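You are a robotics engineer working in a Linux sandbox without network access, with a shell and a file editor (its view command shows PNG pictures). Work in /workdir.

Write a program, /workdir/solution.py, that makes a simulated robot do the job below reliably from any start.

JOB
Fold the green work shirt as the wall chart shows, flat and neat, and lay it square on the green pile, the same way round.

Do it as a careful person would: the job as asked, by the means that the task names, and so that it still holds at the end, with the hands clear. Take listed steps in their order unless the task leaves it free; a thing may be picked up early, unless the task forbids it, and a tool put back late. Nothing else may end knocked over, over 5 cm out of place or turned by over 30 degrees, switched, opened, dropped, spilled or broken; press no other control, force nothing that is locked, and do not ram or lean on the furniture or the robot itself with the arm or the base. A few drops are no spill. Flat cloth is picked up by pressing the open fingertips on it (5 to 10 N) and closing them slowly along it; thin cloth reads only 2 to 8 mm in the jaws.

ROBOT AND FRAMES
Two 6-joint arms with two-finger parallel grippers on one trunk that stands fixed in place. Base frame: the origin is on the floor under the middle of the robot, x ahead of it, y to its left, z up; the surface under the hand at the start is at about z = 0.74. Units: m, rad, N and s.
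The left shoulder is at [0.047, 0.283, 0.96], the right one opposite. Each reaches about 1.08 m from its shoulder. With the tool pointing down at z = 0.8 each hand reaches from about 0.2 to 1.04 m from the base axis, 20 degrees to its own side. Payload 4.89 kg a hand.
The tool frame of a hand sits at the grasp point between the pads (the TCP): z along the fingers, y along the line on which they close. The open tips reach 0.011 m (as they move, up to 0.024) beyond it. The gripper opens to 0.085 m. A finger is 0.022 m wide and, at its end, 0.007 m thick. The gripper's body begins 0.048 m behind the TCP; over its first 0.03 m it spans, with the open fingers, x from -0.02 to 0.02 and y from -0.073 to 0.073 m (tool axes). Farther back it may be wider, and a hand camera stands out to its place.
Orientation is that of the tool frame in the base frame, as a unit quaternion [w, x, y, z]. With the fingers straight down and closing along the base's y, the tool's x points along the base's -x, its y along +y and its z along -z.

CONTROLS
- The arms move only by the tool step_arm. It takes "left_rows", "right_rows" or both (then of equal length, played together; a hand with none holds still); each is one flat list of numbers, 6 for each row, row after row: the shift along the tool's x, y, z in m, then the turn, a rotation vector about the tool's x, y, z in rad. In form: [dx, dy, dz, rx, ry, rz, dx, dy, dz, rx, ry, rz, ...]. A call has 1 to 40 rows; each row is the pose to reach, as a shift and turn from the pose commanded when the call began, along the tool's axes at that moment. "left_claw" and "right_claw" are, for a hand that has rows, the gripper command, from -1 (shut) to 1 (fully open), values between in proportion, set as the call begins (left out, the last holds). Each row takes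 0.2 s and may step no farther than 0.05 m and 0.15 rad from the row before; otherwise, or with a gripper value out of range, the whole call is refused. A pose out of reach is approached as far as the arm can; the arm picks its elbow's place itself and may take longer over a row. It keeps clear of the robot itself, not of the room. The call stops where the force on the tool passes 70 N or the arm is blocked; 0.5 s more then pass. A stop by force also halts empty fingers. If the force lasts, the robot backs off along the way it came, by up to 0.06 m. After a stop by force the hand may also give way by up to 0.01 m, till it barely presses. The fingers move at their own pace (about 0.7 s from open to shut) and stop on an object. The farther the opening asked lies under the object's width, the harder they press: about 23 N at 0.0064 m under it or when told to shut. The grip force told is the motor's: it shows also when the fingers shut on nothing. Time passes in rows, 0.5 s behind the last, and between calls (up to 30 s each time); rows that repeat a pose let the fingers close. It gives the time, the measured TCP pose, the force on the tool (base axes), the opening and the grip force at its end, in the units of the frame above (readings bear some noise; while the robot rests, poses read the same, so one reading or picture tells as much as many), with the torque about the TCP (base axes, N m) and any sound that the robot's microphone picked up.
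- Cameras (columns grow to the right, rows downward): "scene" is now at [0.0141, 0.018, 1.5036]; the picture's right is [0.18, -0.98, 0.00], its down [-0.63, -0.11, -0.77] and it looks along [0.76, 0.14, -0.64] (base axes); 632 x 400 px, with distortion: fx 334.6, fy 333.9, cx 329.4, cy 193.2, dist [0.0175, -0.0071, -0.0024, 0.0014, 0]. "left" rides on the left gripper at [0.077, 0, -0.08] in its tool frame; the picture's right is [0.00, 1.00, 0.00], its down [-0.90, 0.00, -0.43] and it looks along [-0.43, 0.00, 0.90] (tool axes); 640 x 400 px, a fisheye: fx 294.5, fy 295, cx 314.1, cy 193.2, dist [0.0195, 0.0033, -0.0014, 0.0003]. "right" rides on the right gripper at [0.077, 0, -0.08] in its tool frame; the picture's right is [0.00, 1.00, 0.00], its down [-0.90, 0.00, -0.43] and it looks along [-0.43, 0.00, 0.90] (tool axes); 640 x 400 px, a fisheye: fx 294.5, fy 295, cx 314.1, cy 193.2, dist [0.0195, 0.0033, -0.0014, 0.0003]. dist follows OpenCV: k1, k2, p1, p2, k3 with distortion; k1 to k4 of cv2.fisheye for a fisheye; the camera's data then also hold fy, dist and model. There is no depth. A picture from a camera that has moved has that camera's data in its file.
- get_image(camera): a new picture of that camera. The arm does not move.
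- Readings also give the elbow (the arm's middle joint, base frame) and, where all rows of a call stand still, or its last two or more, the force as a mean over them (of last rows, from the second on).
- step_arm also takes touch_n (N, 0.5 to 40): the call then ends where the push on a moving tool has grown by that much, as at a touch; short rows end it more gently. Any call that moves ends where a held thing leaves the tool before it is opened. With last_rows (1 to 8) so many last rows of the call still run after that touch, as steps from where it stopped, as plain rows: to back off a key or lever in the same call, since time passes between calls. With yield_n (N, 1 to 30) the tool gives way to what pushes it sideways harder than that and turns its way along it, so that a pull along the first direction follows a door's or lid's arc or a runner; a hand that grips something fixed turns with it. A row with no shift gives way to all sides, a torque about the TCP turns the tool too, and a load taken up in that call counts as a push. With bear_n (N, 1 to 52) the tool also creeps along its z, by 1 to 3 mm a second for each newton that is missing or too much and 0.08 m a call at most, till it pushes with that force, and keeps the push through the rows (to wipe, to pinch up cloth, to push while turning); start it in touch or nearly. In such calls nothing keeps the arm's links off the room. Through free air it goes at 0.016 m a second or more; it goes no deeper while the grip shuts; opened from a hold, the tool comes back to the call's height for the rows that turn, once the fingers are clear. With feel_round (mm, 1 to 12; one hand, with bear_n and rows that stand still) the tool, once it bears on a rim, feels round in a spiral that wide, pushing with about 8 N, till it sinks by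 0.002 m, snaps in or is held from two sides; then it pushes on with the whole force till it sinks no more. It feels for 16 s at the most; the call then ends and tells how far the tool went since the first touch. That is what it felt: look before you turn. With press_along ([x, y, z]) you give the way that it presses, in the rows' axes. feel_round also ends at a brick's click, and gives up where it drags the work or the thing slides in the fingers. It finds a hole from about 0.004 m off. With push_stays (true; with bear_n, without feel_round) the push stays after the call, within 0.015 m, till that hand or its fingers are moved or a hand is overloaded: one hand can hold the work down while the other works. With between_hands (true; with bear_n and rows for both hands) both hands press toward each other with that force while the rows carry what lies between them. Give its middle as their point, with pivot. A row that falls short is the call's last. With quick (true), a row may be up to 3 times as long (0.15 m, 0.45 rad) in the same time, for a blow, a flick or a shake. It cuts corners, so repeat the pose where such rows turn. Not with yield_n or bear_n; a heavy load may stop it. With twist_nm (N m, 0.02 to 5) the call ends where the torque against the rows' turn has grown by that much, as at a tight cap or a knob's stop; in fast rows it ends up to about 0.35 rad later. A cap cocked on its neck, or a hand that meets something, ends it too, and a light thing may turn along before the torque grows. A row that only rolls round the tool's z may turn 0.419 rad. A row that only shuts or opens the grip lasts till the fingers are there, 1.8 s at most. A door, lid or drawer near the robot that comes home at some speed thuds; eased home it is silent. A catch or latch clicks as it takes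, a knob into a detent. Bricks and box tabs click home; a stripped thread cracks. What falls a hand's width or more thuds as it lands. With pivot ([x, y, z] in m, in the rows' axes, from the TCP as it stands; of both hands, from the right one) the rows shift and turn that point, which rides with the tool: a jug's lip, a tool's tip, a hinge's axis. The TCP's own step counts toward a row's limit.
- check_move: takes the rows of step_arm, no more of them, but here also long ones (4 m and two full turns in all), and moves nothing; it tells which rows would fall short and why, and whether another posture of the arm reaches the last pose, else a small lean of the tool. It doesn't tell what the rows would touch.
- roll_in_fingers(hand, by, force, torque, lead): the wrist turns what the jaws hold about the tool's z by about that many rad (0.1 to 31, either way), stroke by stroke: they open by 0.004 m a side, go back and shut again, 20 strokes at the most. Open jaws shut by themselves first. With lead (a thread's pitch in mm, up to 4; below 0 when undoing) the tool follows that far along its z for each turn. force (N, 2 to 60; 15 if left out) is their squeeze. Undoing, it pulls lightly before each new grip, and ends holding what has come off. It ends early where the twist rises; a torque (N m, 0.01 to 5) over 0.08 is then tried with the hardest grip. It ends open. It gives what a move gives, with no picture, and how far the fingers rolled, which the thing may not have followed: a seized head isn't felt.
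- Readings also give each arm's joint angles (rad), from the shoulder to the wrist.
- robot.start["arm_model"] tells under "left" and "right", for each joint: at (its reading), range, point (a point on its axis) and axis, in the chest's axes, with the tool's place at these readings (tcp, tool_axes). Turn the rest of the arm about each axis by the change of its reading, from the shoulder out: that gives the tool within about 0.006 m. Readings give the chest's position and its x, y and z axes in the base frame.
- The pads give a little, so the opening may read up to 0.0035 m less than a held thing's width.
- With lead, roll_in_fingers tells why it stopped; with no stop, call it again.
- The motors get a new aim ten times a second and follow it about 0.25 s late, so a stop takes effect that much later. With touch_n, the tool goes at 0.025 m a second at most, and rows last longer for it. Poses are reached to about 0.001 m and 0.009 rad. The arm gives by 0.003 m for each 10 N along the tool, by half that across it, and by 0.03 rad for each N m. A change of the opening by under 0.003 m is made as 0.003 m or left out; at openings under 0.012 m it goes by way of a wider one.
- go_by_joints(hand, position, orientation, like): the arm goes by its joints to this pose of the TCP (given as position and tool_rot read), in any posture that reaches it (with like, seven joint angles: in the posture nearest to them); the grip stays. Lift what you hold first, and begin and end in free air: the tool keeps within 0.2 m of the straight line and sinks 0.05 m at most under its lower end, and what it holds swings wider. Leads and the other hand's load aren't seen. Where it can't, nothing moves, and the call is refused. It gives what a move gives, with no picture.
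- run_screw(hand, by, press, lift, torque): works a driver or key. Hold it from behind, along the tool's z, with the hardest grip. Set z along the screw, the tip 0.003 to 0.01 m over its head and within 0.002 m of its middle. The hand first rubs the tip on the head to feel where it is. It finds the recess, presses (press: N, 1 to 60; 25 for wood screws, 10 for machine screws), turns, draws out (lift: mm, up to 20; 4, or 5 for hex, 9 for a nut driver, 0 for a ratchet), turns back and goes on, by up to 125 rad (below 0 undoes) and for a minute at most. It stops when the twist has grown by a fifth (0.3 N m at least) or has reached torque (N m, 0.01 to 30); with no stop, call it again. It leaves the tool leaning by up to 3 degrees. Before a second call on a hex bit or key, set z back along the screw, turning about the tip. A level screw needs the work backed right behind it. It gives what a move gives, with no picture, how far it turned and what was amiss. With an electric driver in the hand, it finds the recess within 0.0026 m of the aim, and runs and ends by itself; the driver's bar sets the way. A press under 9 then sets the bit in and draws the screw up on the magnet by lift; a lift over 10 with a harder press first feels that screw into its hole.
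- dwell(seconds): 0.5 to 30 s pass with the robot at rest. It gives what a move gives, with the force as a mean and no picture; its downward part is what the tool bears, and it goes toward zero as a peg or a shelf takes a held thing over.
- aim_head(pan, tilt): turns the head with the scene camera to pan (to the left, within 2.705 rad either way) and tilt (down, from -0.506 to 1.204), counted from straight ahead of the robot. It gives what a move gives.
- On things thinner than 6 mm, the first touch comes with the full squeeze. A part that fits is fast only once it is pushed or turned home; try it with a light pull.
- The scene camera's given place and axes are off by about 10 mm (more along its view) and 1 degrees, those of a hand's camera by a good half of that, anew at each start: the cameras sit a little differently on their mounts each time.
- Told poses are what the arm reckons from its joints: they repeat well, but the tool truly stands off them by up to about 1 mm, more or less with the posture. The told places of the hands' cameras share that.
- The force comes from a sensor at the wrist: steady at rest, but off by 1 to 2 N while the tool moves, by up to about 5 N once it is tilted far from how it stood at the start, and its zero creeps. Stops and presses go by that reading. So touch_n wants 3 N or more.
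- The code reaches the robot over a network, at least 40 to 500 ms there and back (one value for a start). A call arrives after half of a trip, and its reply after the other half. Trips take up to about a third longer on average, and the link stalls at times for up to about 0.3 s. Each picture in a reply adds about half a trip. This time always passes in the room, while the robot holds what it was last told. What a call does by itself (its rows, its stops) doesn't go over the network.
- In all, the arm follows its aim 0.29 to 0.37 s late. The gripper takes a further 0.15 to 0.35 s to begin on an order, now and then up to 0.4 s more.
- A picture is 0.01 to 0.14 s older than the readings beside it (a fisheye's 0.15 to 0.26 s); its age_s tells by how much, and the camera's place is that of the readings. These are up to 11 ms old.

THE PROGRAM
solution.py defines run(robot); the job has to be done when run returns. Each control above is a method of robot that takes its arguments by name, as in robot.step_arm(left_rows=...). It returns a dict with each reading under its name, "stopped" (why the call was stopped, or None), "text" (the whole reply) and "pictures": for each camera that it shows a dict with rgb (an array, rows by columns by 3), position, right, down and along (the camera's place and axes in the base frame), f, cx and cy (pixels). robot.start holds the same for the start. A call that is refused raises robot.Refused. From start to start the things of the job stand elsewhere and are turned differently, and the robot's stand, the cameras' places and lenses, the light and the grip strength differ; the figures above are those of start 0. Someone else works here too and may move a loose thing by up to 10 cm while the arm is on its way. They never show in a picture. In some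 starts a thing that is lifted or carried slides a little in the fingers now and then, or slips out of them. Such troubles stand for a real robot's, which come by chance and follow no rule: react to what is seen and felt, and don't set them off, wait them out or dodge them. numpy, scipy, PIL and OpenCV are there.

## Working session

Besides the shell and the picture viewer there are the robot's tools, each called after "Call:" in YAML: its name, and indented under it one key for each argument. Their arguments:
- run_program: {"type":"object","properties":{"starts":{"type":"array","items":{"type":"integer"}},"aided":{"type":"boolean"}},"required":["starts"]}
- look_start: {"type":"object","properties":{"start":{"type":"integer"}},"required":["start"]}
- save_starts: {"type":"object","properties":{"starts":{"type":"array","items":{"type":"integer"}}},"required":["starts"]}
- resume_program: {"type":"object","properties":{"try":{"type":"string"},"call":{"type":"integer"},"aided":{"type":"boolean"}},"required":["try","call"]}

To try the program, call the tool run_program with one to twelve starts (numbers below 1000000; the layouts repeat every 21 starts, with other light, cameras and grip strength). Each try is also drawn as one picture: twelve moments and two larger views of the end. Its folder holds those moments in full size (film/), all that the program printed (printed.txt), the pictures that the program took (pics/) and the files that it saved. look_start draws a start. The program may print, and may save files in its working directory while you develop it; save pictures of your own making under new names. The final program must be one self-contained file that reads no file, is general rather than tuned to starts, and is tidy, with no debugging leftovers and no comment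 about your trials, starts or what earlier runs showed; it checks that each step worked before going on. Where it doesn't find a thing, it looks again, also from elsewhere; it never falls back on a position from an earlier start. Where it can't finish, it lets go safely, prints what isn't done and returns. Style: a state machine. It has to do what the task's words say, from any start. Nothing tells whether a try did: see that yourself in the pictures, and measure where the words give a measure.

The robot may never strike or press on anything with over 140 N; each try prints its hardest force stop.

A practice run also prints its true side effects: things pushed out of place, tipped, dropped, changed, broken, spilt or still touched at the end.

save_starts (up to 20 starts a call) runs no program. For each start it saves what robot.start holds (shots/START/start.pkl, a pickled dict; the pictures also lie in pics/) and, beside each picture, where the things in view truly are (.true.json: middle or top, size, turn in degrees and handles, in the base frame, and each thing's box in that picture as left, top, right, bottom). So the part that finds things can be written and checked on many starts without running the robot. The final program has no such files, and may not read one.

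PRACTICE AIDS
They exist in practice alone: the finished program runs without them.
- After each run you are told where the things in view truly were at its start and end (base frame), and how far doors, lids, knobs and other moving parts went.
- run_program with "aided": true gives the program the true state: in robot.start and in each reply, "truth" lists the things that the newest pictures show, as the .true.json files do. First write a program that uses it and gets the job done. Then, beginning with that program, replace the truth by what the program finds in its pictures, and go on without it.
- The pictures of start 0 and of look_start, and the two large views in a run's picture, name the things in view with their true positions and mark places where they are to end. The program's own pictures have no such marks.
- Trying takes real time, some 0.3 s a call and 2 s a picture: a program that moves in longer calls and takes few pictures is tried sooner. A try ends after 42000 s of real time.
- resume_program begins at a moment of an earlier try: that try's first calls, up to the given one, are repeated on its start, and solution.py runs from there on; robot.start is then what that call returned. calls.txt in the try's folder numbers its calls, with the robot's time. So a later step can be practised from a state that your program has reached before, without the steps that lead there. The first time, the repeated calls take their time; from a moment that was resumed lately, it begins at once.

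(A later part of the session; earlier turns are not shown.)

View /workdir/pics/a.png

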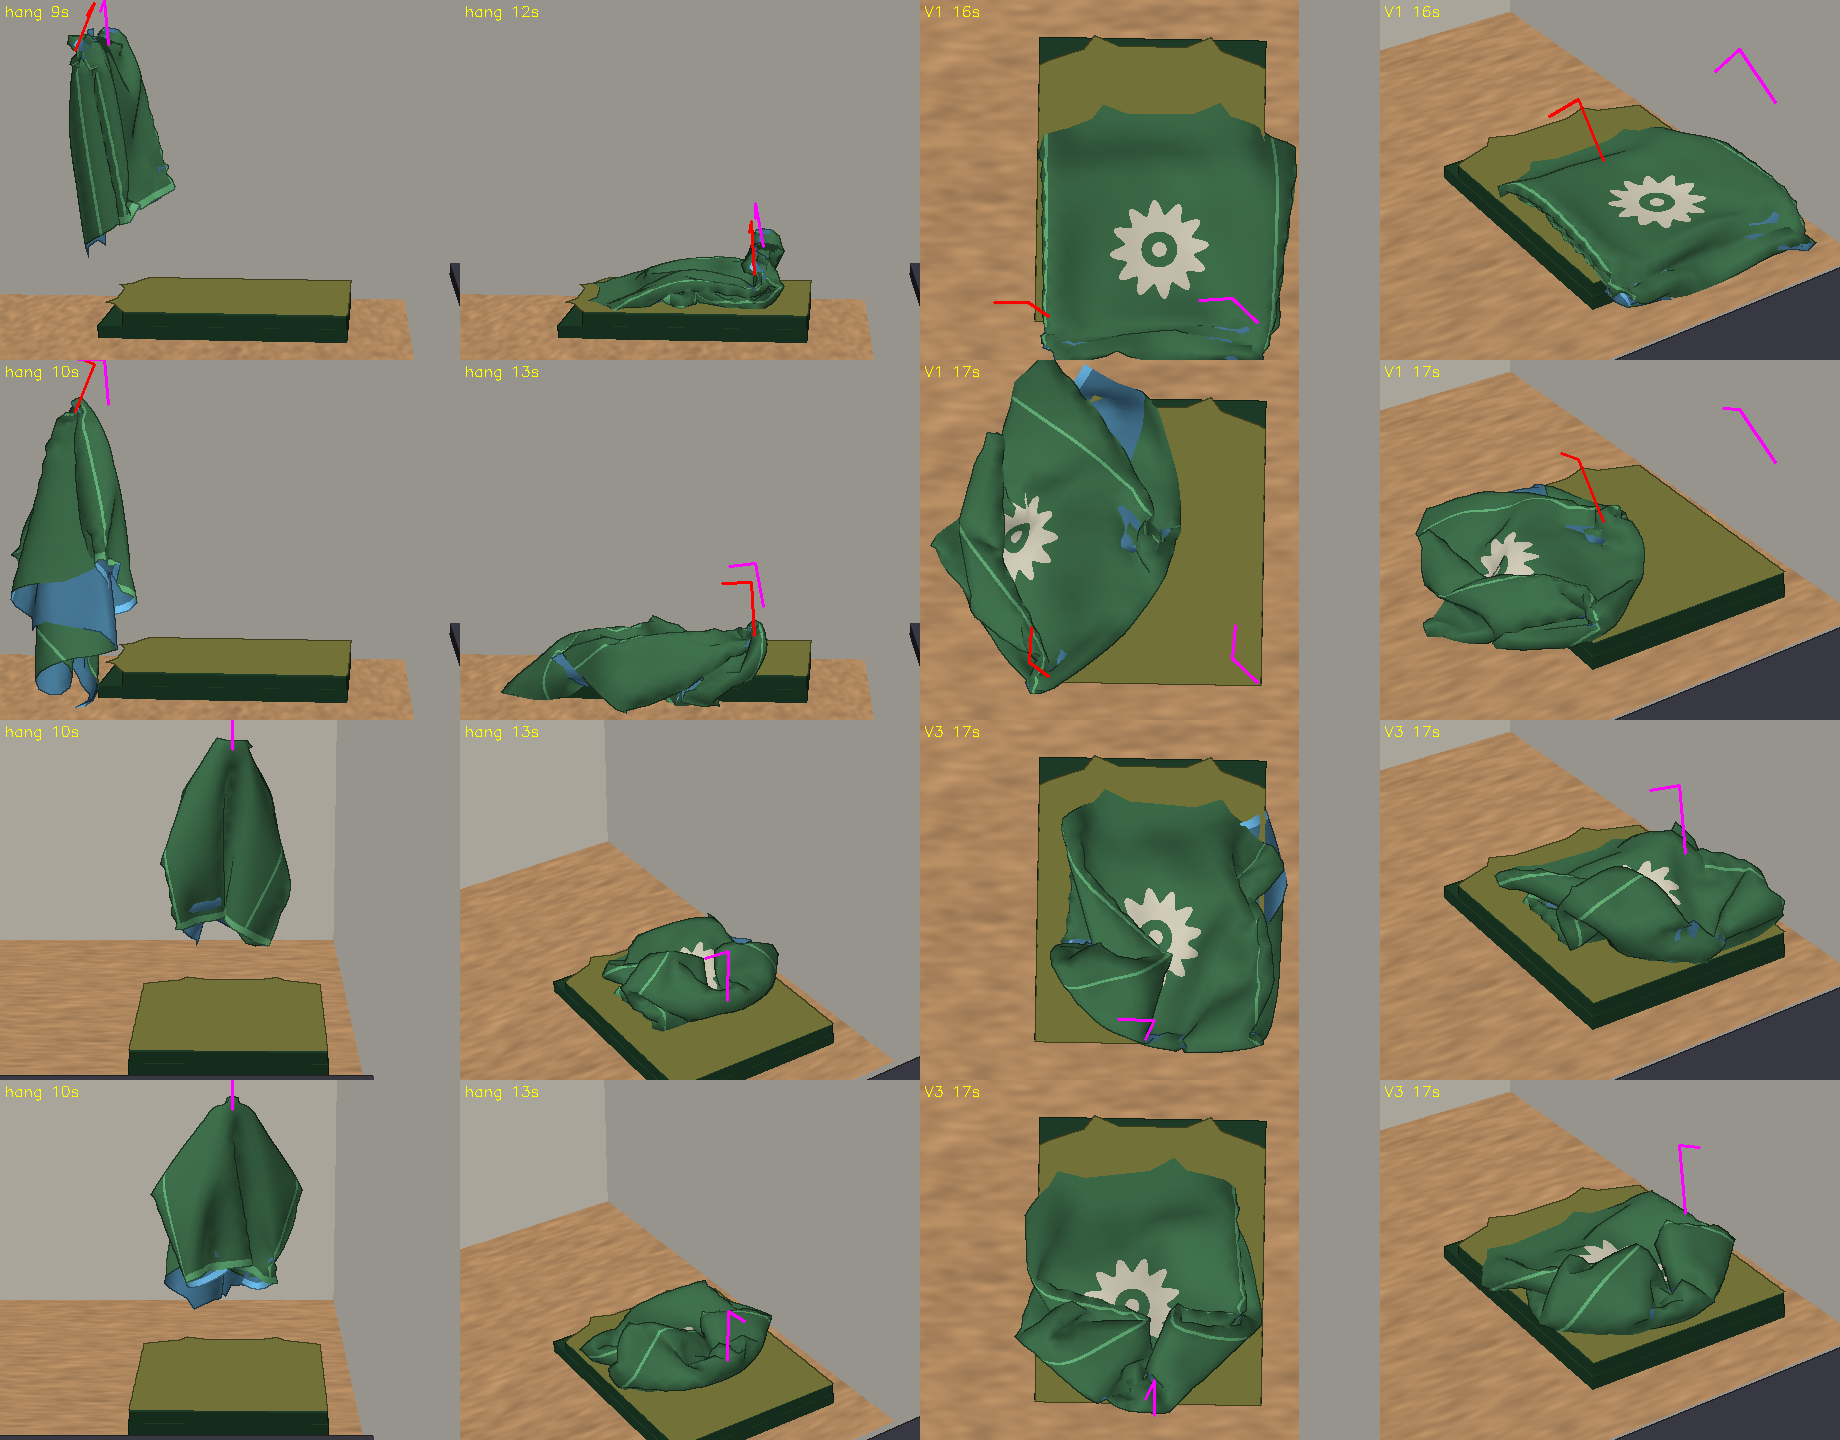

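```bash
cd /workdir; ls -la . src sim dev; wc -l src/*.py sim/*.py
```

```text
.:
total 48
drwxr-xr-x  9 agent agent  4096 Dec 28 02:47 .
drwxr-xr-x 22 root  root   4096 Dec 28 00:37 ..
drwxr-xr-x  2 agent agent  4096 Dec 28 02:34 dev
drwxr-xr-x  2 agent agent  4096 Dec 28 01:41 pics
drwxr-xr-x 18 agent agent  4096 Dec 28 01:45 runs
drwxr-xr-x 26 agent agent  4096 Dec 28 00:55 shots
drwxr-xr-x  2 agent agent  4096 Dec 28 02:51 sim
-rw-r--r--  1 agent agent 11771 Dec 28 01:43 solution.py
drwxr-xr-x  2 agent agent  4096 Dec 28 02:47 src
drwxr-xr-x  3 agent agent  4096 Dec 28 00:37 start0

dev:
total 64
drwxr-xr-x 2 agent agent 4096 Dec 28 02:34 .
drwxr-xr-x 9 agent agent 4096 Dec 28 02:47 ..
-rw-r--r-- 1 agent agent 2934 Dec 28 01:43 base0.py
-rw-r--r-- 1 agent agent  754 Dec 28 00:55 e1.py
-rw-r--r-- 1 agent agent 3578 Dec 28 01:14 e2.py
-rw-r--r-- 1 agent agent 5854 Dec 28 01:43 e3.py
-rw-r--r-- 1 agent agent 1794 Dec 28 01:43 fake0.py
-rw-r--r-- 1 agent agent 1634 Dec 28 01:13 kin0.py
-rw-r--r-- 1 agent agent  659 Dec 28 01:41 mont.py
-rw-r--r-- 1 agent agent  882 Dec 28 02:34 o1.py
-rw-r--r-- 1 agent agent  340 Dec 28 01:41 short.py
-rw-r--r-- 1 agent agent 1072 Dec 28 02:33 short2.py
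-rw-r--r-- 1 agent agent  480 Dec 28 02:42 t.py
-rw-r--r-- 1 agent agent 1699 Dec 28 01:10 util.py
-rw-r--r-- 1 agent agent 1349 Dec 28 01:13 vis0.py

sim:
total 68
drwxr-xr-x 2 agent agent  4096 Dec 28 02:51 .
drwxr-xr-x 9 agent agent  4096 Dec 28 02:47 ..
-rw-r--r-- 1 agent agent  3379 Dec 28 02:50 cloth.py
-rw-r--r-- 1 agent agent  8932 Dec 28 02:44 jit.py
-rw-r--r-- 1 agent agent  5700 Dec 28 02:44 kern.py
-rw-r--r-- 1 agent agent 18774 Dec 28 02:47 world.py
-rw-r--r-- 1 agent agent  1057 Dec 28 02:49 x0.py
-rw-r--r-- 1 agent agent  2284 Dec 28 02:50 x1.py
-rw-r--r-- 1 agent agent  2100 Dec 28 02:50 x2.py
-rw-r--r-- 1 agent agent  1764 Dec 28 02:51 x3.py

src:
total 28
drwxr-xr-x 2 agent agent 4096 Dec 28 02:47 .
drwxr-xr-x 9 agent agent 4096 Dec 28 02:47 ..
-rw-r--r-- 1 agent agent 4774 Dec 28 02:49 s1_geom.py
-rw-r--r-- 1 agent agent 9709 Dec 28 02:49 s3_motion.py
  129 src/s1_geom.py
  173 src/s3_motion.py
   55 sim/cloth.py
  148 sim/jit.py
  172 sim/kern.py
  238 sim/world.py
   16 sim/x0.py
   32 sim/x1.py
   23 sim/x2.py
   17 sim/x3.py
 1003 total
```

```bash
cd /workdir; cat src/s1_geom.py; cat src/s3_motion.py
```

```text
"""Fold the green work shirt as the wall chart shows and lay it square on the green pile."""
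import itertools

import cv2
import numpy as np
from scipy.optimize import least_squares
from scipy.spatial.transform import Rotation

LEFT, RIGHT = 'left', 'right'
HANDS = (LEFT, RIGHT)
SIDE = {LEFT: 1.0, RIGHT: -1.0}
OTHER = {LEFT: RIGHT, RIGHT: LEFT}
TABLE = 0.74


# ---------------------------------------------------------------- geometry

def vec(*values):
    return np.array(values, float)


def norm(v):
    return float(np.linalg.norm(v))


def unit(v):
    return np.asarray(v, float) / (norm(v) + 1e-12)


def heading(angle):
    return vec(np.cos(angle), np.sin(angle))


def angle_of(v):
    return float(np.arctan2(v[1], v[0]))


def left_of(v):
    return vec(-v[1], v[0])


def wrap(angle, period=2 * np.pi):
    return (angle + period / 2) % period - period / 2


def above(xy, height):
    """The point that lies a given height over a place on the table."""
    return vec(xy[0], xy[1], TABLE + height)


def turn(rotation_vector):
    return Rotation.from_rotvec(rotation_vector).as_matrix()


def turn_between(a, b):
    return Rotation.from_matrix(a.T @ b).as_rotvec()


def tool_frame(yaw, lean=(0.0, 0.0)):
    """Fingers down, turned by yaw, then leant so that they point along the level vector lean (rad)."""
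    lean = np.asarray(lean, float)
    axis = np.stack([lean[..., 1], -lean[..., 0], 0 * lean[..., 0]], -1)
    c, s = np.cos(yaw), np.sin(yaw)
    return turn(axis) @ np.array([[-c, -s, 0], [-s, c, 0], [0, 0, -1]])


# ---------------------------------------------------------------- the arms

UPPER_ARM, FOREARM, WRIST, TOOL, WRIST_OFFSET = 0.425, 0.392, 0.100, 0.242, 0.134
STRETCH = 0.806
BALL_RADII = vec(0.06, 0.06, 0.065, 0.065, 0.05, 0.045, 0.045, 0.05, 0.05, 0.05, 0.05,
                 0.05, 0.045, 0.042, 0.04, 0.024, 0.024, 0.027, 0.012)


def arm_base(hand):
    return vec(0.06, 0.42 * SIDE[hand], 0.96)


def span(hand, point):
    """Level distance of a point from the arm's base."""
    return norm(np.asarray(point)[:2] - arm_base(hand)[:2])


def arm_shape(hand, position, frames):
    """For several tool frames at one place: balls that cover the arm, its stretch and two wrist angles."""
    s, base, up = SIDE[hand], arm_base(hand), vec(0, 0, 1)
    x, y, z = frames[:, :, 0], frames[:, :, 1], frames[:, :, 2]
    hub = position - TOOL * z
    w = hub - base
    r = np.sqrt(np.maximum(w[:, 0] ** 2 + w[:, 1] ** 2 - WRIST_OFFSET ** 2, 1e-6))
    azimuth = np.arctan2(w[:, 1], w[:, 0]) + s * np.arctan2(WRIST_OFFSET, r)
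    out = np.stack([np.cos(azimuth), np.sin(azimuth), 0 * r], 1)
    inner = s * np.stack([out[:, 1], -out[:, 0], 0 * r], 1)
    pitch = np.arctan2((z * out).sum(1), -z[:, 2])
    link = out * np.cos(pitch)[:, None] + up * np.sin(pitch)[:, None]
    a, b = r - WRIST * np.cos(pitch), w[:, 2] - WRIST * np.sin(pitch)
    stretch = np.hypot(a, b)
    bend = np.arccos(np.clip((stretch ** 2 - UPPER_ARM ** 2 - FOREARM ** 2) / (2 * UPPER_ARM * FOREARM), -1, 1))
    lift = np.arctan2(a, b) - np.arctan2(FOREARM * np.sin(bend), UPPER_ARM + FOREARM * np.cos(bend))
    elbow = base + UPPER_ARM * (out * np.sin(lift)[:, None] + up * np.cos(lift)[:, None])
    knuckle = hub - WRIST * link
    wrist = knuckle - WRIST_OFFSET * inner
    sideways = (z * inner).sum(1)
    roll = np.arctan2(-(x * np.cross(z, link)).sum(1), -(x * link).sum(1))
    balls = [base + 0.137 * inner + t * (elbow - base) for t in (0.3, 0.65, 1)]
    balls += [elbow + t * (wrist - elbow) for t in (0, 0.25, 0.5, 0.75, 1)]
    balls += [(wrist + knuckle) / 2, knuckle, hub - 0.02 * z, hub + 0.04 * z]
    balls += [position - d * z for d in (0.15, 0.11, 0.075)]
    balls += [position - 0.055 * z + d * y for d in (-0.04, 0.04)]
    balls += [position + 0.085 * x - 0.09 * z, position - 0.01 * z]
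    return np.stack(balls, 1), stretch, sideways, roll


class Room:
    """The table's edges, the walls and the strip that is free to work on."""

    def __init__(self):
        self.front, self.back, self.wall = 0.0, 2.0, -2.0
        self.left, self.right, self.tall = 2.0, -2.0, 2.0

    def clearance(self, points):
        """Distance of points from the table, what stands on it, the walls and the robot's own stand."""
        x, y, z = points[..., 0], points[..., 1], points[..., 2]
        floor = TABLE + 0.04 * (y < self.right + 0.03) + 0.025 * (y > self.left - 0.03)
        sign = np.stack([self.tall - y, self.front + 0.4 - x, z - TABLE - 0.23])
        stand = np.stack([x - 0.17, z - 0.8])
        return np.min([z - floor, self.back - x, y - self.wall, np.hypot(x, y) - 0.1,
                       np.linalg.norm(np.maximum(sign, 0), axis=0),
                       np.linalg.norm(np.maximum(stand, 0), axis=0)], axis=0)


# ---------------------------------------------------------------- motion

class Trouble(Exception):
    """A step did not come out as it should."""


class Aim:
    """A waypoint: where the TCP goes, its yaw, the lean wished for and the way it may lean otherwise."""

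    def __init__(self, position, yaw, lean=(0.0, 0.0), level=False):
        self.position, self.yaw, self.lean, self.level = np.asarray(position, float), yaw, vec(*lean), level

    def turned(self, angle):
        return Aim(self.position, self.yaw + angle, self.lean, self.level)


LEANS = np.array([(0.0, 0.0)] + [size * heading(a) for size in np.arange(0.12, 1.5, 0.12)
                                 for a in np.linspace(0, 2 * np.pi, 8 + 2 * int(size * 14), endpoint=False)])


class Arms:
    """Plans and plays the moves of both arms, clear of the room and of each other."""

    def __init__(self, robot, room):
        self.robot, self.room, self.state = robot, room, dict(robot.start)
        self.position, self.frame, self.yaw, self.lean, self.opening = {}, {}, {}, {}, {}
        for hand in HANDS:
            self.read_pose(hand)
            self.opening[hand] = self.width(hand)

    def read_pose(self, hand):
        w, x, y, z = self.state[hand + '_tool_rot']
        frame = Rotation.from_quat([x, y, z, w]).as_matrix()
        lean = unit(frame[:2, 2]) * np.arccos(np.clip(-frame[2, 2], -1, 1))
        yaw = angle_of(-(turn([-lean[1], lean[0], 0]) @ frame)[:, 0])
        last = self.yaw.get(hand, 0.0)
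        self.position[hand], self.frame[hand] = vec(*self.state[hand + '_position']), frame
        self.yaw[hand], self.lean[hand] = last + wrap(yaw - last), lean

    def width(self, hand):
        return self.state[hand + '_gripper_width']

    def force(self, hand):
        return vec(*self.state[hand + '_wrist_force'])

    def holds(self, hand):
        return 0.0008 < self.width(hand) < 0.03

    def balls(self, hand):
        return arm_shape(hand, self.position[hand], self.frame[hand][None])[0][0]

    def best_lean(self, hand, aim, others, previous=None):
        """The lean that suits a waypoint best: (lean, the arm's balls, shortfall in m, cost)."""
        if aim.level:
            leans = np.arange(-1.0, 1.01, 0.05)[:, None] * heading(aim.yaw)
        else:
            leans = np.vstack([LEANS, aim.lean])
        balls, stretch, sideways, roll = arm_shape(hand, aim.position, tool_frame(aim.yaw, leans))
        gap = self.room.clearance(balls[:, :-1]) - BALL_RADII[:-1]
        short = np.maximum(stretch - STRETCH, 0) * 3 + np.maximum(0.27 - stretch, 0) + np.maximum(-gap.min(1), 0)
        unwound = roll + 2 * np.pi * np.round((angle_of(aim.position - arm_base(hand)) - aim.yaw - roll) / (2 * np.pi))
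        short += 0.2 * np.maximum(abs(sideways) - 0.88, 0) + 0.1 * np.maximum(abs(unwound) - 2.98, 0)
        crowding = np.maximum(0.015 - gap.min(1), 0)
        if others is not None:
            squares = (balls ** 2).sum(2)[:, :, None] + (others ** 2).sum(1) - 2 * balls @ others.T
            apart = (np.sqrt(np.maximum(squares, 0)) - BALL_RADII[:, None] - BALL_RADII).min((1, 2))
            short += np.maximum(0.015 - apart, 0)
            crowding += 0.5 * np.maximum(0.05 - apart, 0)
        cost = 200 * short + 12 * crowding + 8 * np.maximum(stretch - 0.78, 0) + ((leans - aim.lean) ** 2).sum(1)
        if previous is not None:
            cost += 0.3 * ((leans - previous) ** 2).sum(1)
        best = np.argmin(cost)
        return leans[best], balls[best], short[best], cost[best]

    def settle(self, aims, previous=None):
        """Leans for the hands at one waypoint each: (leans, shortfall, cost)."""
        balls = {hand: None if hand in aims else self.balls(hand) for hand in HANDS}
        order = list(aims) * 2
        found = {}
        for hand in order[:2 * len(aims) - 1]:
            found[hand] = self.best_lean(hand, aims[hand], balls[OTHER[hand]], previous and previous[hand])
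            balls[hand] = found[hand][1]
        return ({hand: f[0] for hand, f in found.items()},
                sum(f[2] for f in found.values()), sum(f[3] for f in found.values()))

    def move(self, paths, opening=None, speed=0.4, rest=0, wait=0, **options):
        """Take the hands through their waypoints together, after wait and before rest still rows."""
        track = {hand: [(self.position[hand], self.yaw[hand], self.lean[hand])] * (1 + wait) for hand in paths}
        step, swing = speed * 0.2, 0.14 if options else 0.36
        for aims in zip(*paths.values()):
            aims = dict(zip(paths, aims))
            begin = {hand: track[hand][-1] for hand in paths}
            legs = int(np.ceil(max(max(norm(aim.position - begin[hand][0]) / 0.2, abs(aim.yaw - begin[hand][1]), 0.01)
                                   for hand, aim in aims.items())))
            for leg in range(1, legs + 1):
                t = leg / legs
                now = {hand: Aim(begin[hand][0] * (1 - t) + aim.position * t, begin[hand][1] * (1 - t) + aim.yaw * t,
                                 aim.lean * t, aim.level and leg == legs) for hand, aim in aims.items()}
                last = {hand: track[hand][-1] for hand in paths}
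                leans = self.settle(now, {hand: last[hand][2] for hand in paths})[0]
                ends = {hand: (now[hand].position, now[hand].yaw, leans[hand]) for hand in paths}
                rows = max(max(norm(ends[hand][0] - last[hand][0]) / step,
                               np.hypot(ends[hand][1] - last[hand][1], norm(ends[hand][2] - last[hand][2])) / swing)
                           for hand in paths)
                rows = max(1, int(np.ceil(rows - 0.03)))
                for hand in paths:
                    track[hand] += [tuple(a + (b - a) * row / rows for a, b in zip(last[hand], ends[hand]))
                                    for row in range(1, rows + 1)]
        self.play({hand: track[hand][1:] + track[hand][-1:] * rest for hand in paths}, opening or {}, options)

    def play(self, track, opening, options):
        for first in range(0, len(next(iter(track.values()))), 40):
            call, quick = dict(options), False
            for hand, poses in track.items():
                origin, frame = self.position[hand], self.frame[hand]
                rows = np.array([np.r_[frame.T @ (p - origin), turn_between(frame, tool_frame(yaw, lean))]
                                 for p, yaw, lean in poses[first:first + 40]])
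                steps = np.diff(np.vstack([np.zeros(6), rows]), axis=0).reshape(-1, 2, 3)
                quick |= bool((np.linalg.norm(steps, axis=2) > [0.049, 0.148]).any())
                call[hand + '_rows'] = rows.ravel().tolist()
                if hand in opening:
                    call[hand + '_claw'] = float(np.clip(opening[hand] / 0.0425 - 1, -1, 1))
            if quick:
                call['quick'] = True
            self.state.update(self.robot.step_arm(**call))
            self.opening.update(opening)
            astray = False
            for hand, poses in track.items():
                position, yaw, lean = poses[first:first + 40][-1]
                self.yaw[hand] = yaw
                astray |= norm(vec(*self.state[hand + '_position']) - position) > 0.025
                if options or astray or self.state['stopped']:
                    self.read_pose(hand)
                else:
                    self.position[hand], self.lean[hand], self.frame[hand] = position, lean, tool_frame(yaw, lean)
            if (astray or self.state['stopped']) and not options:
                raise Trouble(self.state['stopped'] or 'a hand fell short of its aim')

    def here(self, hand, shift=(0.0, 0.0, 0.0)):
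        return Aim(self.position[hand] + shift, self.yaw[hand], self.lean[hand])

    def choose_yaws(self, paths):
        """Half turns of the hands make no difference to a pinch: pick those that suit these waypoints."""
        choices = []
        for hand, path in paths.items():
            first = wrap(path[0].yaw - self.yaw[hand], np.pi) + self.yaw[hand] - path[0].yaw
            scored = []
            for extra in first + np.pi * np.arange(-2, 3):
                if abs(path[0].yaw + extra - angle_of(path[0].position - arm_base(hand))) < 3.6:
                    cost = sum(self.best_lean(hand, aim.turned(extra), None)[3] for aim in path)
                    scored.append((cost + 0.04 * abs(path[0].yaw + extra - self.yaw[hand]), extra))
            choices.append(sorted(scored)[:2])
        best = None
        for choice in itertools.product(*choices):
            extras = {hand: extra for hand, (_, extra) in zip(paths, choice)}
            results = [self.settle({hand: aim.turned(extras[hand]) for hand, aim in zip(paths, aims)})
                       for aims in zip(*paths.values())]
            cost = sum(r[2] for r in results) + sum(0.04 * abs(paths[hand][0].yaw + extra - self.yaw[hand])
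                                                    for hand, extra in extras.items())
            if best is None or cost < best[0]:
                best = cost, max(r[1] for r in results), extras
        return best

    def pinch(self, spots, opening=0.045):
        """Press the open fingertips on the cloth at these waypoints and shut them."""
        def over(aim, height):
            return Aim(aim.position + [0, 0, height], aim.yaw, aim.lean, level=True)
        self.move({hand: [over(aim, 0.09), over(aim, 0.025), over(aim, 0.006)] for hand, aim in spots.items()},
                  {hand: opening for hand in spots}, speed=0.55)
        still = {hand: [(self.position[hand], self.yaw[hand], self.lean[hand])] for hand in spots}
        self.play(still, {hand: 0.0 for hand in spots}, dict(bear_n=6.5))
```

```bash
cd /workdir; cat sim/cloth.py; cat sim/x0.py; cat sim/x1.py
```

```text
import numpy as np, cv2
from scipy.spatial import Delaunay
from kern import *
HALF=np.array([[.2375,0],[.2375,.40],[.283,.375],[.36,.495],[.2375,.595],[.085,.648],[.072,.665],[.04,.652]])
OUT=np.vstack([HALF,(HALF*[-1,1])[::-1]])
def mesh(h):
    P=[]
    for a,b in zip(OUT,np.roll(OUT,-1,0)):
        n=max(1,round(np.linalg.norm(b-a)/h)); P+=[a+(b-a)*k/n for k in range(n)]
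    c=(OUT*1000).astype('f4'); hx=.475/round(.475/h)
    for j,y in enumerate(np.arange(0,.7,h*.866)):
        for x in np.arange(-40,40)*hx-.2375+(j%2)*hx/2:
            if cv2.pointPolygonTest(c,(x*1000,y*1000),True)>h*480: P.append([x,y])
    P=np.array(P); T=Delaunay(P).simplices
    u,v=P[T[:,1]]-P[T[:,0]],P[T[:,2]]-P[T[:,0]]; ar=u[:,0]*v[:,1]-u[:,1]*v[:,0]
    k=np.array([cv2.pointPolygonTest(c,tuple(P[t].mean(0)*1000),True)>.5 for t in T])&(abs(ar)>1e-6)
    T=T[k]; T[ar[k]<0]=T[ar[k]<0][:,::-1]
    return P,T
def f4(a): return np.ascontiguousarray(np.c_[a,np.zeros((len(a),4-a.shape[1]))],'f4')
class Cloth:
    def __init__(s,h=.0165,Lb=.02,mu=.5,th=.0036,dt=.000667,damp=1.5):
        s.uv,T=mesh(h); s.T=np.ascontiguousarray(T,'i4'); s.n=n=len(s.uv); s.h=h; s.mu=mu; s.th=th; s.dt=dt; s.damp=damp
        s.r=f4(s.uv); s.x=s.r.copy(); s.p=s.x.copy(); s.v=s.x*0; s.w=np.ones(n,'f4'); rg=np.random.RandomState(0)
        ed={}
        for t in T:
            for k in range(3): ed.setdefault(tuple(sorted((t[k],t[k-1]))),[]).append(t[k-2])
        E=list(ed); rg.shuffle(E); s.E=np.array(E,'i4'); s.L=np.linalg.norm(s.uv[s.E[:,0]]-s.uv[s.E[:,1]],axis=1).astype('f4')
        cot=lambda u,v:(u@v)/abs(u[0]*v[1]-u[1]*v[0]); B=[];K=[];A=[]; U=s.uv; av=cv2.contourArea(OUT.astype('f4'))/n
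        for a,b in E:
            if len(ed[a,b])==2:
                c,d=ed[a,b]; e=U[b]-U[a]; c1,c2,c3,c4=cot(e,U[c]-U[a]),cot(e,U[d]-U[a]),cot(-e,U[c]-U[b]),cot(-e,U[d]-U[b])
                k=np.array([c3+c4,c1+c2,-c1-c3,-c2-c4]); ar=(e@e)/2*(1/(c1+c3)+1/(c2+c4))
                B.append([a,b,c,d]); K.append(k); A.append(1/(k@k+av*ar/(9.81*Lb**3*dt*dt)))
        s.B=np.array(B,'i4'); s.Bk=np.array(K,'f4'); s.Ba=np.array(A,'f4')
        s.head=np.zeros(32768,'i4'); s.nxt=np.zeros(n,'i4'); s.pr=np.zeros(400000,'i4'); s.ci=np.zeros(800000,'i4'); s.cv=np.zeros((400000,4),'f4')
        s.set_boxes([])
    def set_boxes(s,bs):
        o=[]
        for c,hs,yaw,mu in bs:
            r=min(.012,min(hs)); o+=[[*c,0],[*(np.array(hs)-r),r+s.th/2],[np.cos(yaw),np.sin(yaw),mu,0]]
        s.bx=np.array(o,'f4').reshape(-1,4); s.imp=s.bx*0
    def frame(s):
        m=broad(s.x,s.r,s.n,s.T,s.T.size,s.head,s.nxt,s.pr,399990,s.th+.007,(s.h*1.05)**2,s.w); ns=round(.004/s.dt)
        for k in range(5):
            s.nc=narrow(s.x,s.w,s.T,s.pr,m,s.ci,s.cv,s.th+.0025)
            steps(ns,s.x,s.p,s.v,s.w,s.n,s.E,s.L,len(s.E),s.B,s.Bk,s.Ba,len(s.B),s.ci,s.cv,s.nc,s.bx,len(s.bx),s.dt,1-s.damp*s.dt,s.th,s.mu,s.imp)
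        s.m=m
    def at(s,a,l): return int(np.argmin(np.hypot(s.uv[:,0]-a,s.uv[:,1]-l)))
if __name__=='__main__':
    import time
    c=Cloth(); print(c.n,len(c.T)); c.x[:,2]=.745; c.set_boxes([([0,0,.64],[2,2,.1],0,.5)]); k=c.at(0,.53); c.w[k]=0
    for vz,T in ((.3,2.5),(0,2),(-.15,4.8),(0,2)):
        c.v[k]=[0,0,vz,0]; t=time.time()
        for _ in range(round(T/.02)): c.frame()
        print((time.time()-t)/T,c.m//2,c.nc//2,c.x.min(0),c.x.max(0),abs(c.v).max(),abs(c.v).mean())
from world import *
exec(open('/workdir/src/s3_motion.py').read())
def setup(n,**k):
    s=Sim(n,**k); r=Room(); r.front,r.back,r.wall,r.left,r.tall=s.xf,s.xf+.8,s.yw,s.yp,s.yp+.15
    r.right=s.pile[0][1]+.143*np.cos(s.pile[1])+.18*abs(np.sin(s.pile[1])); return s,r,Arms(s,r)
def flat(s,o,u,up=1):
    c=s.c; w=-left_of(u)*up; c.x[:,:2]=o+c.uv[:,1:]*u+c.uv[:,:1]*w; c.x[:,2]=.79; c.v[:]=0; s.quiet=0; s.idle(1.5)
def P(s,a,l):
    c=s.c; k=np.argsort(np.hypot(*(c.uv-[a,l]).T))[:5]; A=np.c_[c.uv[k]-[a,l],np.ones(5)]; return np.linalg.lstsq(A,c.x[k,:2],rcond=None)[0][2]
def Z(s,p): return s.ground(p)-TABLE+.027
def go(arms,paths,n=1,opening=.045,**k):
    cost,short,ex=arms.choose_yaws(paths); paths={h:[a.turned(ex[h]) for a in p] for h,p in paths.items()}
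    if short>.002: print('short %.3f'%short)
    arms.pinch({h:p[0] for h,p in paths.items()},opening); return {h:p[1:] for h,p in paths.items()}
def rel(arms,hs,back=(0,0)):
    arms.move({h:[arms.here(h,(*back,.01)),arms.here(h,(*back,.12))] for h in hs},{h:.05 for h in hs},wait=4,speed=.3)
from x0 import *
n=int(sys.argv[1]); s,r,arms=setup(n,par=eval(sys.argv[2]) if len(sys.argv)>2 else {})
flat(s,vec(r.front+.27,r.left-.03),vec(0,-1)); s.snap('flat')
H,S=P(s,-.143,.02),P(s,-.143,.61); d=norm(H-S); y=r.left-.05; X=r.front+.06
xs=min(X+.52,.97)
pa={h:[Aim(above(p,Z(s,p)),np.pi/2,level=True),Aim(above(p,.15),np.pi/2),Aim(above([xs,q],.57),np.pi/2),Aim(above([xs-.08,q],.45),np.pi/2),Aim(above([X+.06,q],.07),np.pi/2),Aim(above([X,q],Z(s,vec(X,q))+.012),np.pi/2)] for h,p,q in((LEFT,H,y),(RIGHT,S,y-d))}
pa=go(arms,pa); arms.move({h:p[:2] for h,p in pa.items()},rest=2); s.snap('hang','front'); s.snap('hang','side')
arms.move({h:p[2:] for h,p in pa.items()},speed=.24); s.snap('laid'); rel(arms,HANDS,(-.01,0)); s.snap('rel')
# second side
f0,f1=P(s,-.143,0),P(s,-.143,.62); u=unit(f1-f0); w=left_of(u); o=f0+w*.29
def arc(p,ths,lean=.6,end=0.):
    t=(p-o)@u; R=(p-o)@w; out=[Aim(above(p,Z(s,p)),angle_of(w)-np.pi/2,level=True)]
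    for th in ths:
        q=o+u*t+w*(R*np.cos(th)+end*th/np.pi); out.append(Aim(above(q,max(Z(s,q)+.016,.015+.85*R*np.sin(th))),out[0].yaw,w*lean*(th/np.pi)**2))
    return out
ths=np.linspace(0,np.pi,7)[1:]
pa=go(arms,{LEFT:arc(P(s,.215,.02),ths),RIGHT:arc(P(s,.325,.475),ths)})
arms.move({h:p[:3] for h,p in pa.items()},speed=.24); s.snap('mid','side',(*o,.8),2)
arms.move({h:p[3:] for h,p in pa.items()},speed=.24); s.snap('end'); rel(arms,HANDS,-w*.03); s.snap('side2',at=(*(f0+u*.33+w*.14),.74),zoom=1.5)
# hem up
m=(P(s,-.143,0)+P(s,.143,0))/2; u=unit(P(s,0,.6)-P(s,0,0)); w=left_of(u); top=P(s,0,.652)+u*.013; o2=top-u*.375; best=None
for sg in(1,-1):
    pa={}
    for h in HANDS:
        p=m+u*.022+w*.118*sg*SIDE[h]; R=(o2-p)@u; out=[Aim(above(p,Z(s,p)),angle_of(u)-np.pi/2,level=True)]
        for th in ths:
            q=p+u*(R-R*np.cos(th)); out.append(Aim(above(q,max(Z(s,q)+.025,.015+.8*R*np.sin(th))),out[0].yaw,-u*.6*(th/np.pi)**2))
        pa[h]=out
    c=arms.choose_yaws(pa)[0]
    if best is None or c<best[0]: best=c,sg,pa
pa=go(arms,best[2]); arms.move({h:p[:3] for h,p in pa.items()},speed=.24); s.snap('mid','iso'); arms.move({h:p[3:] for h,p in pa.items()},speed=.24); rel(arms,HANDS,u*.03); s.snap('hem',at=(*(top-u*.18),.74),zoom=2)
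np.save('/tmp/pack.npy',s.c.x-[*(top-u*.18),0,0]); print(s.score(),s.warn)
```

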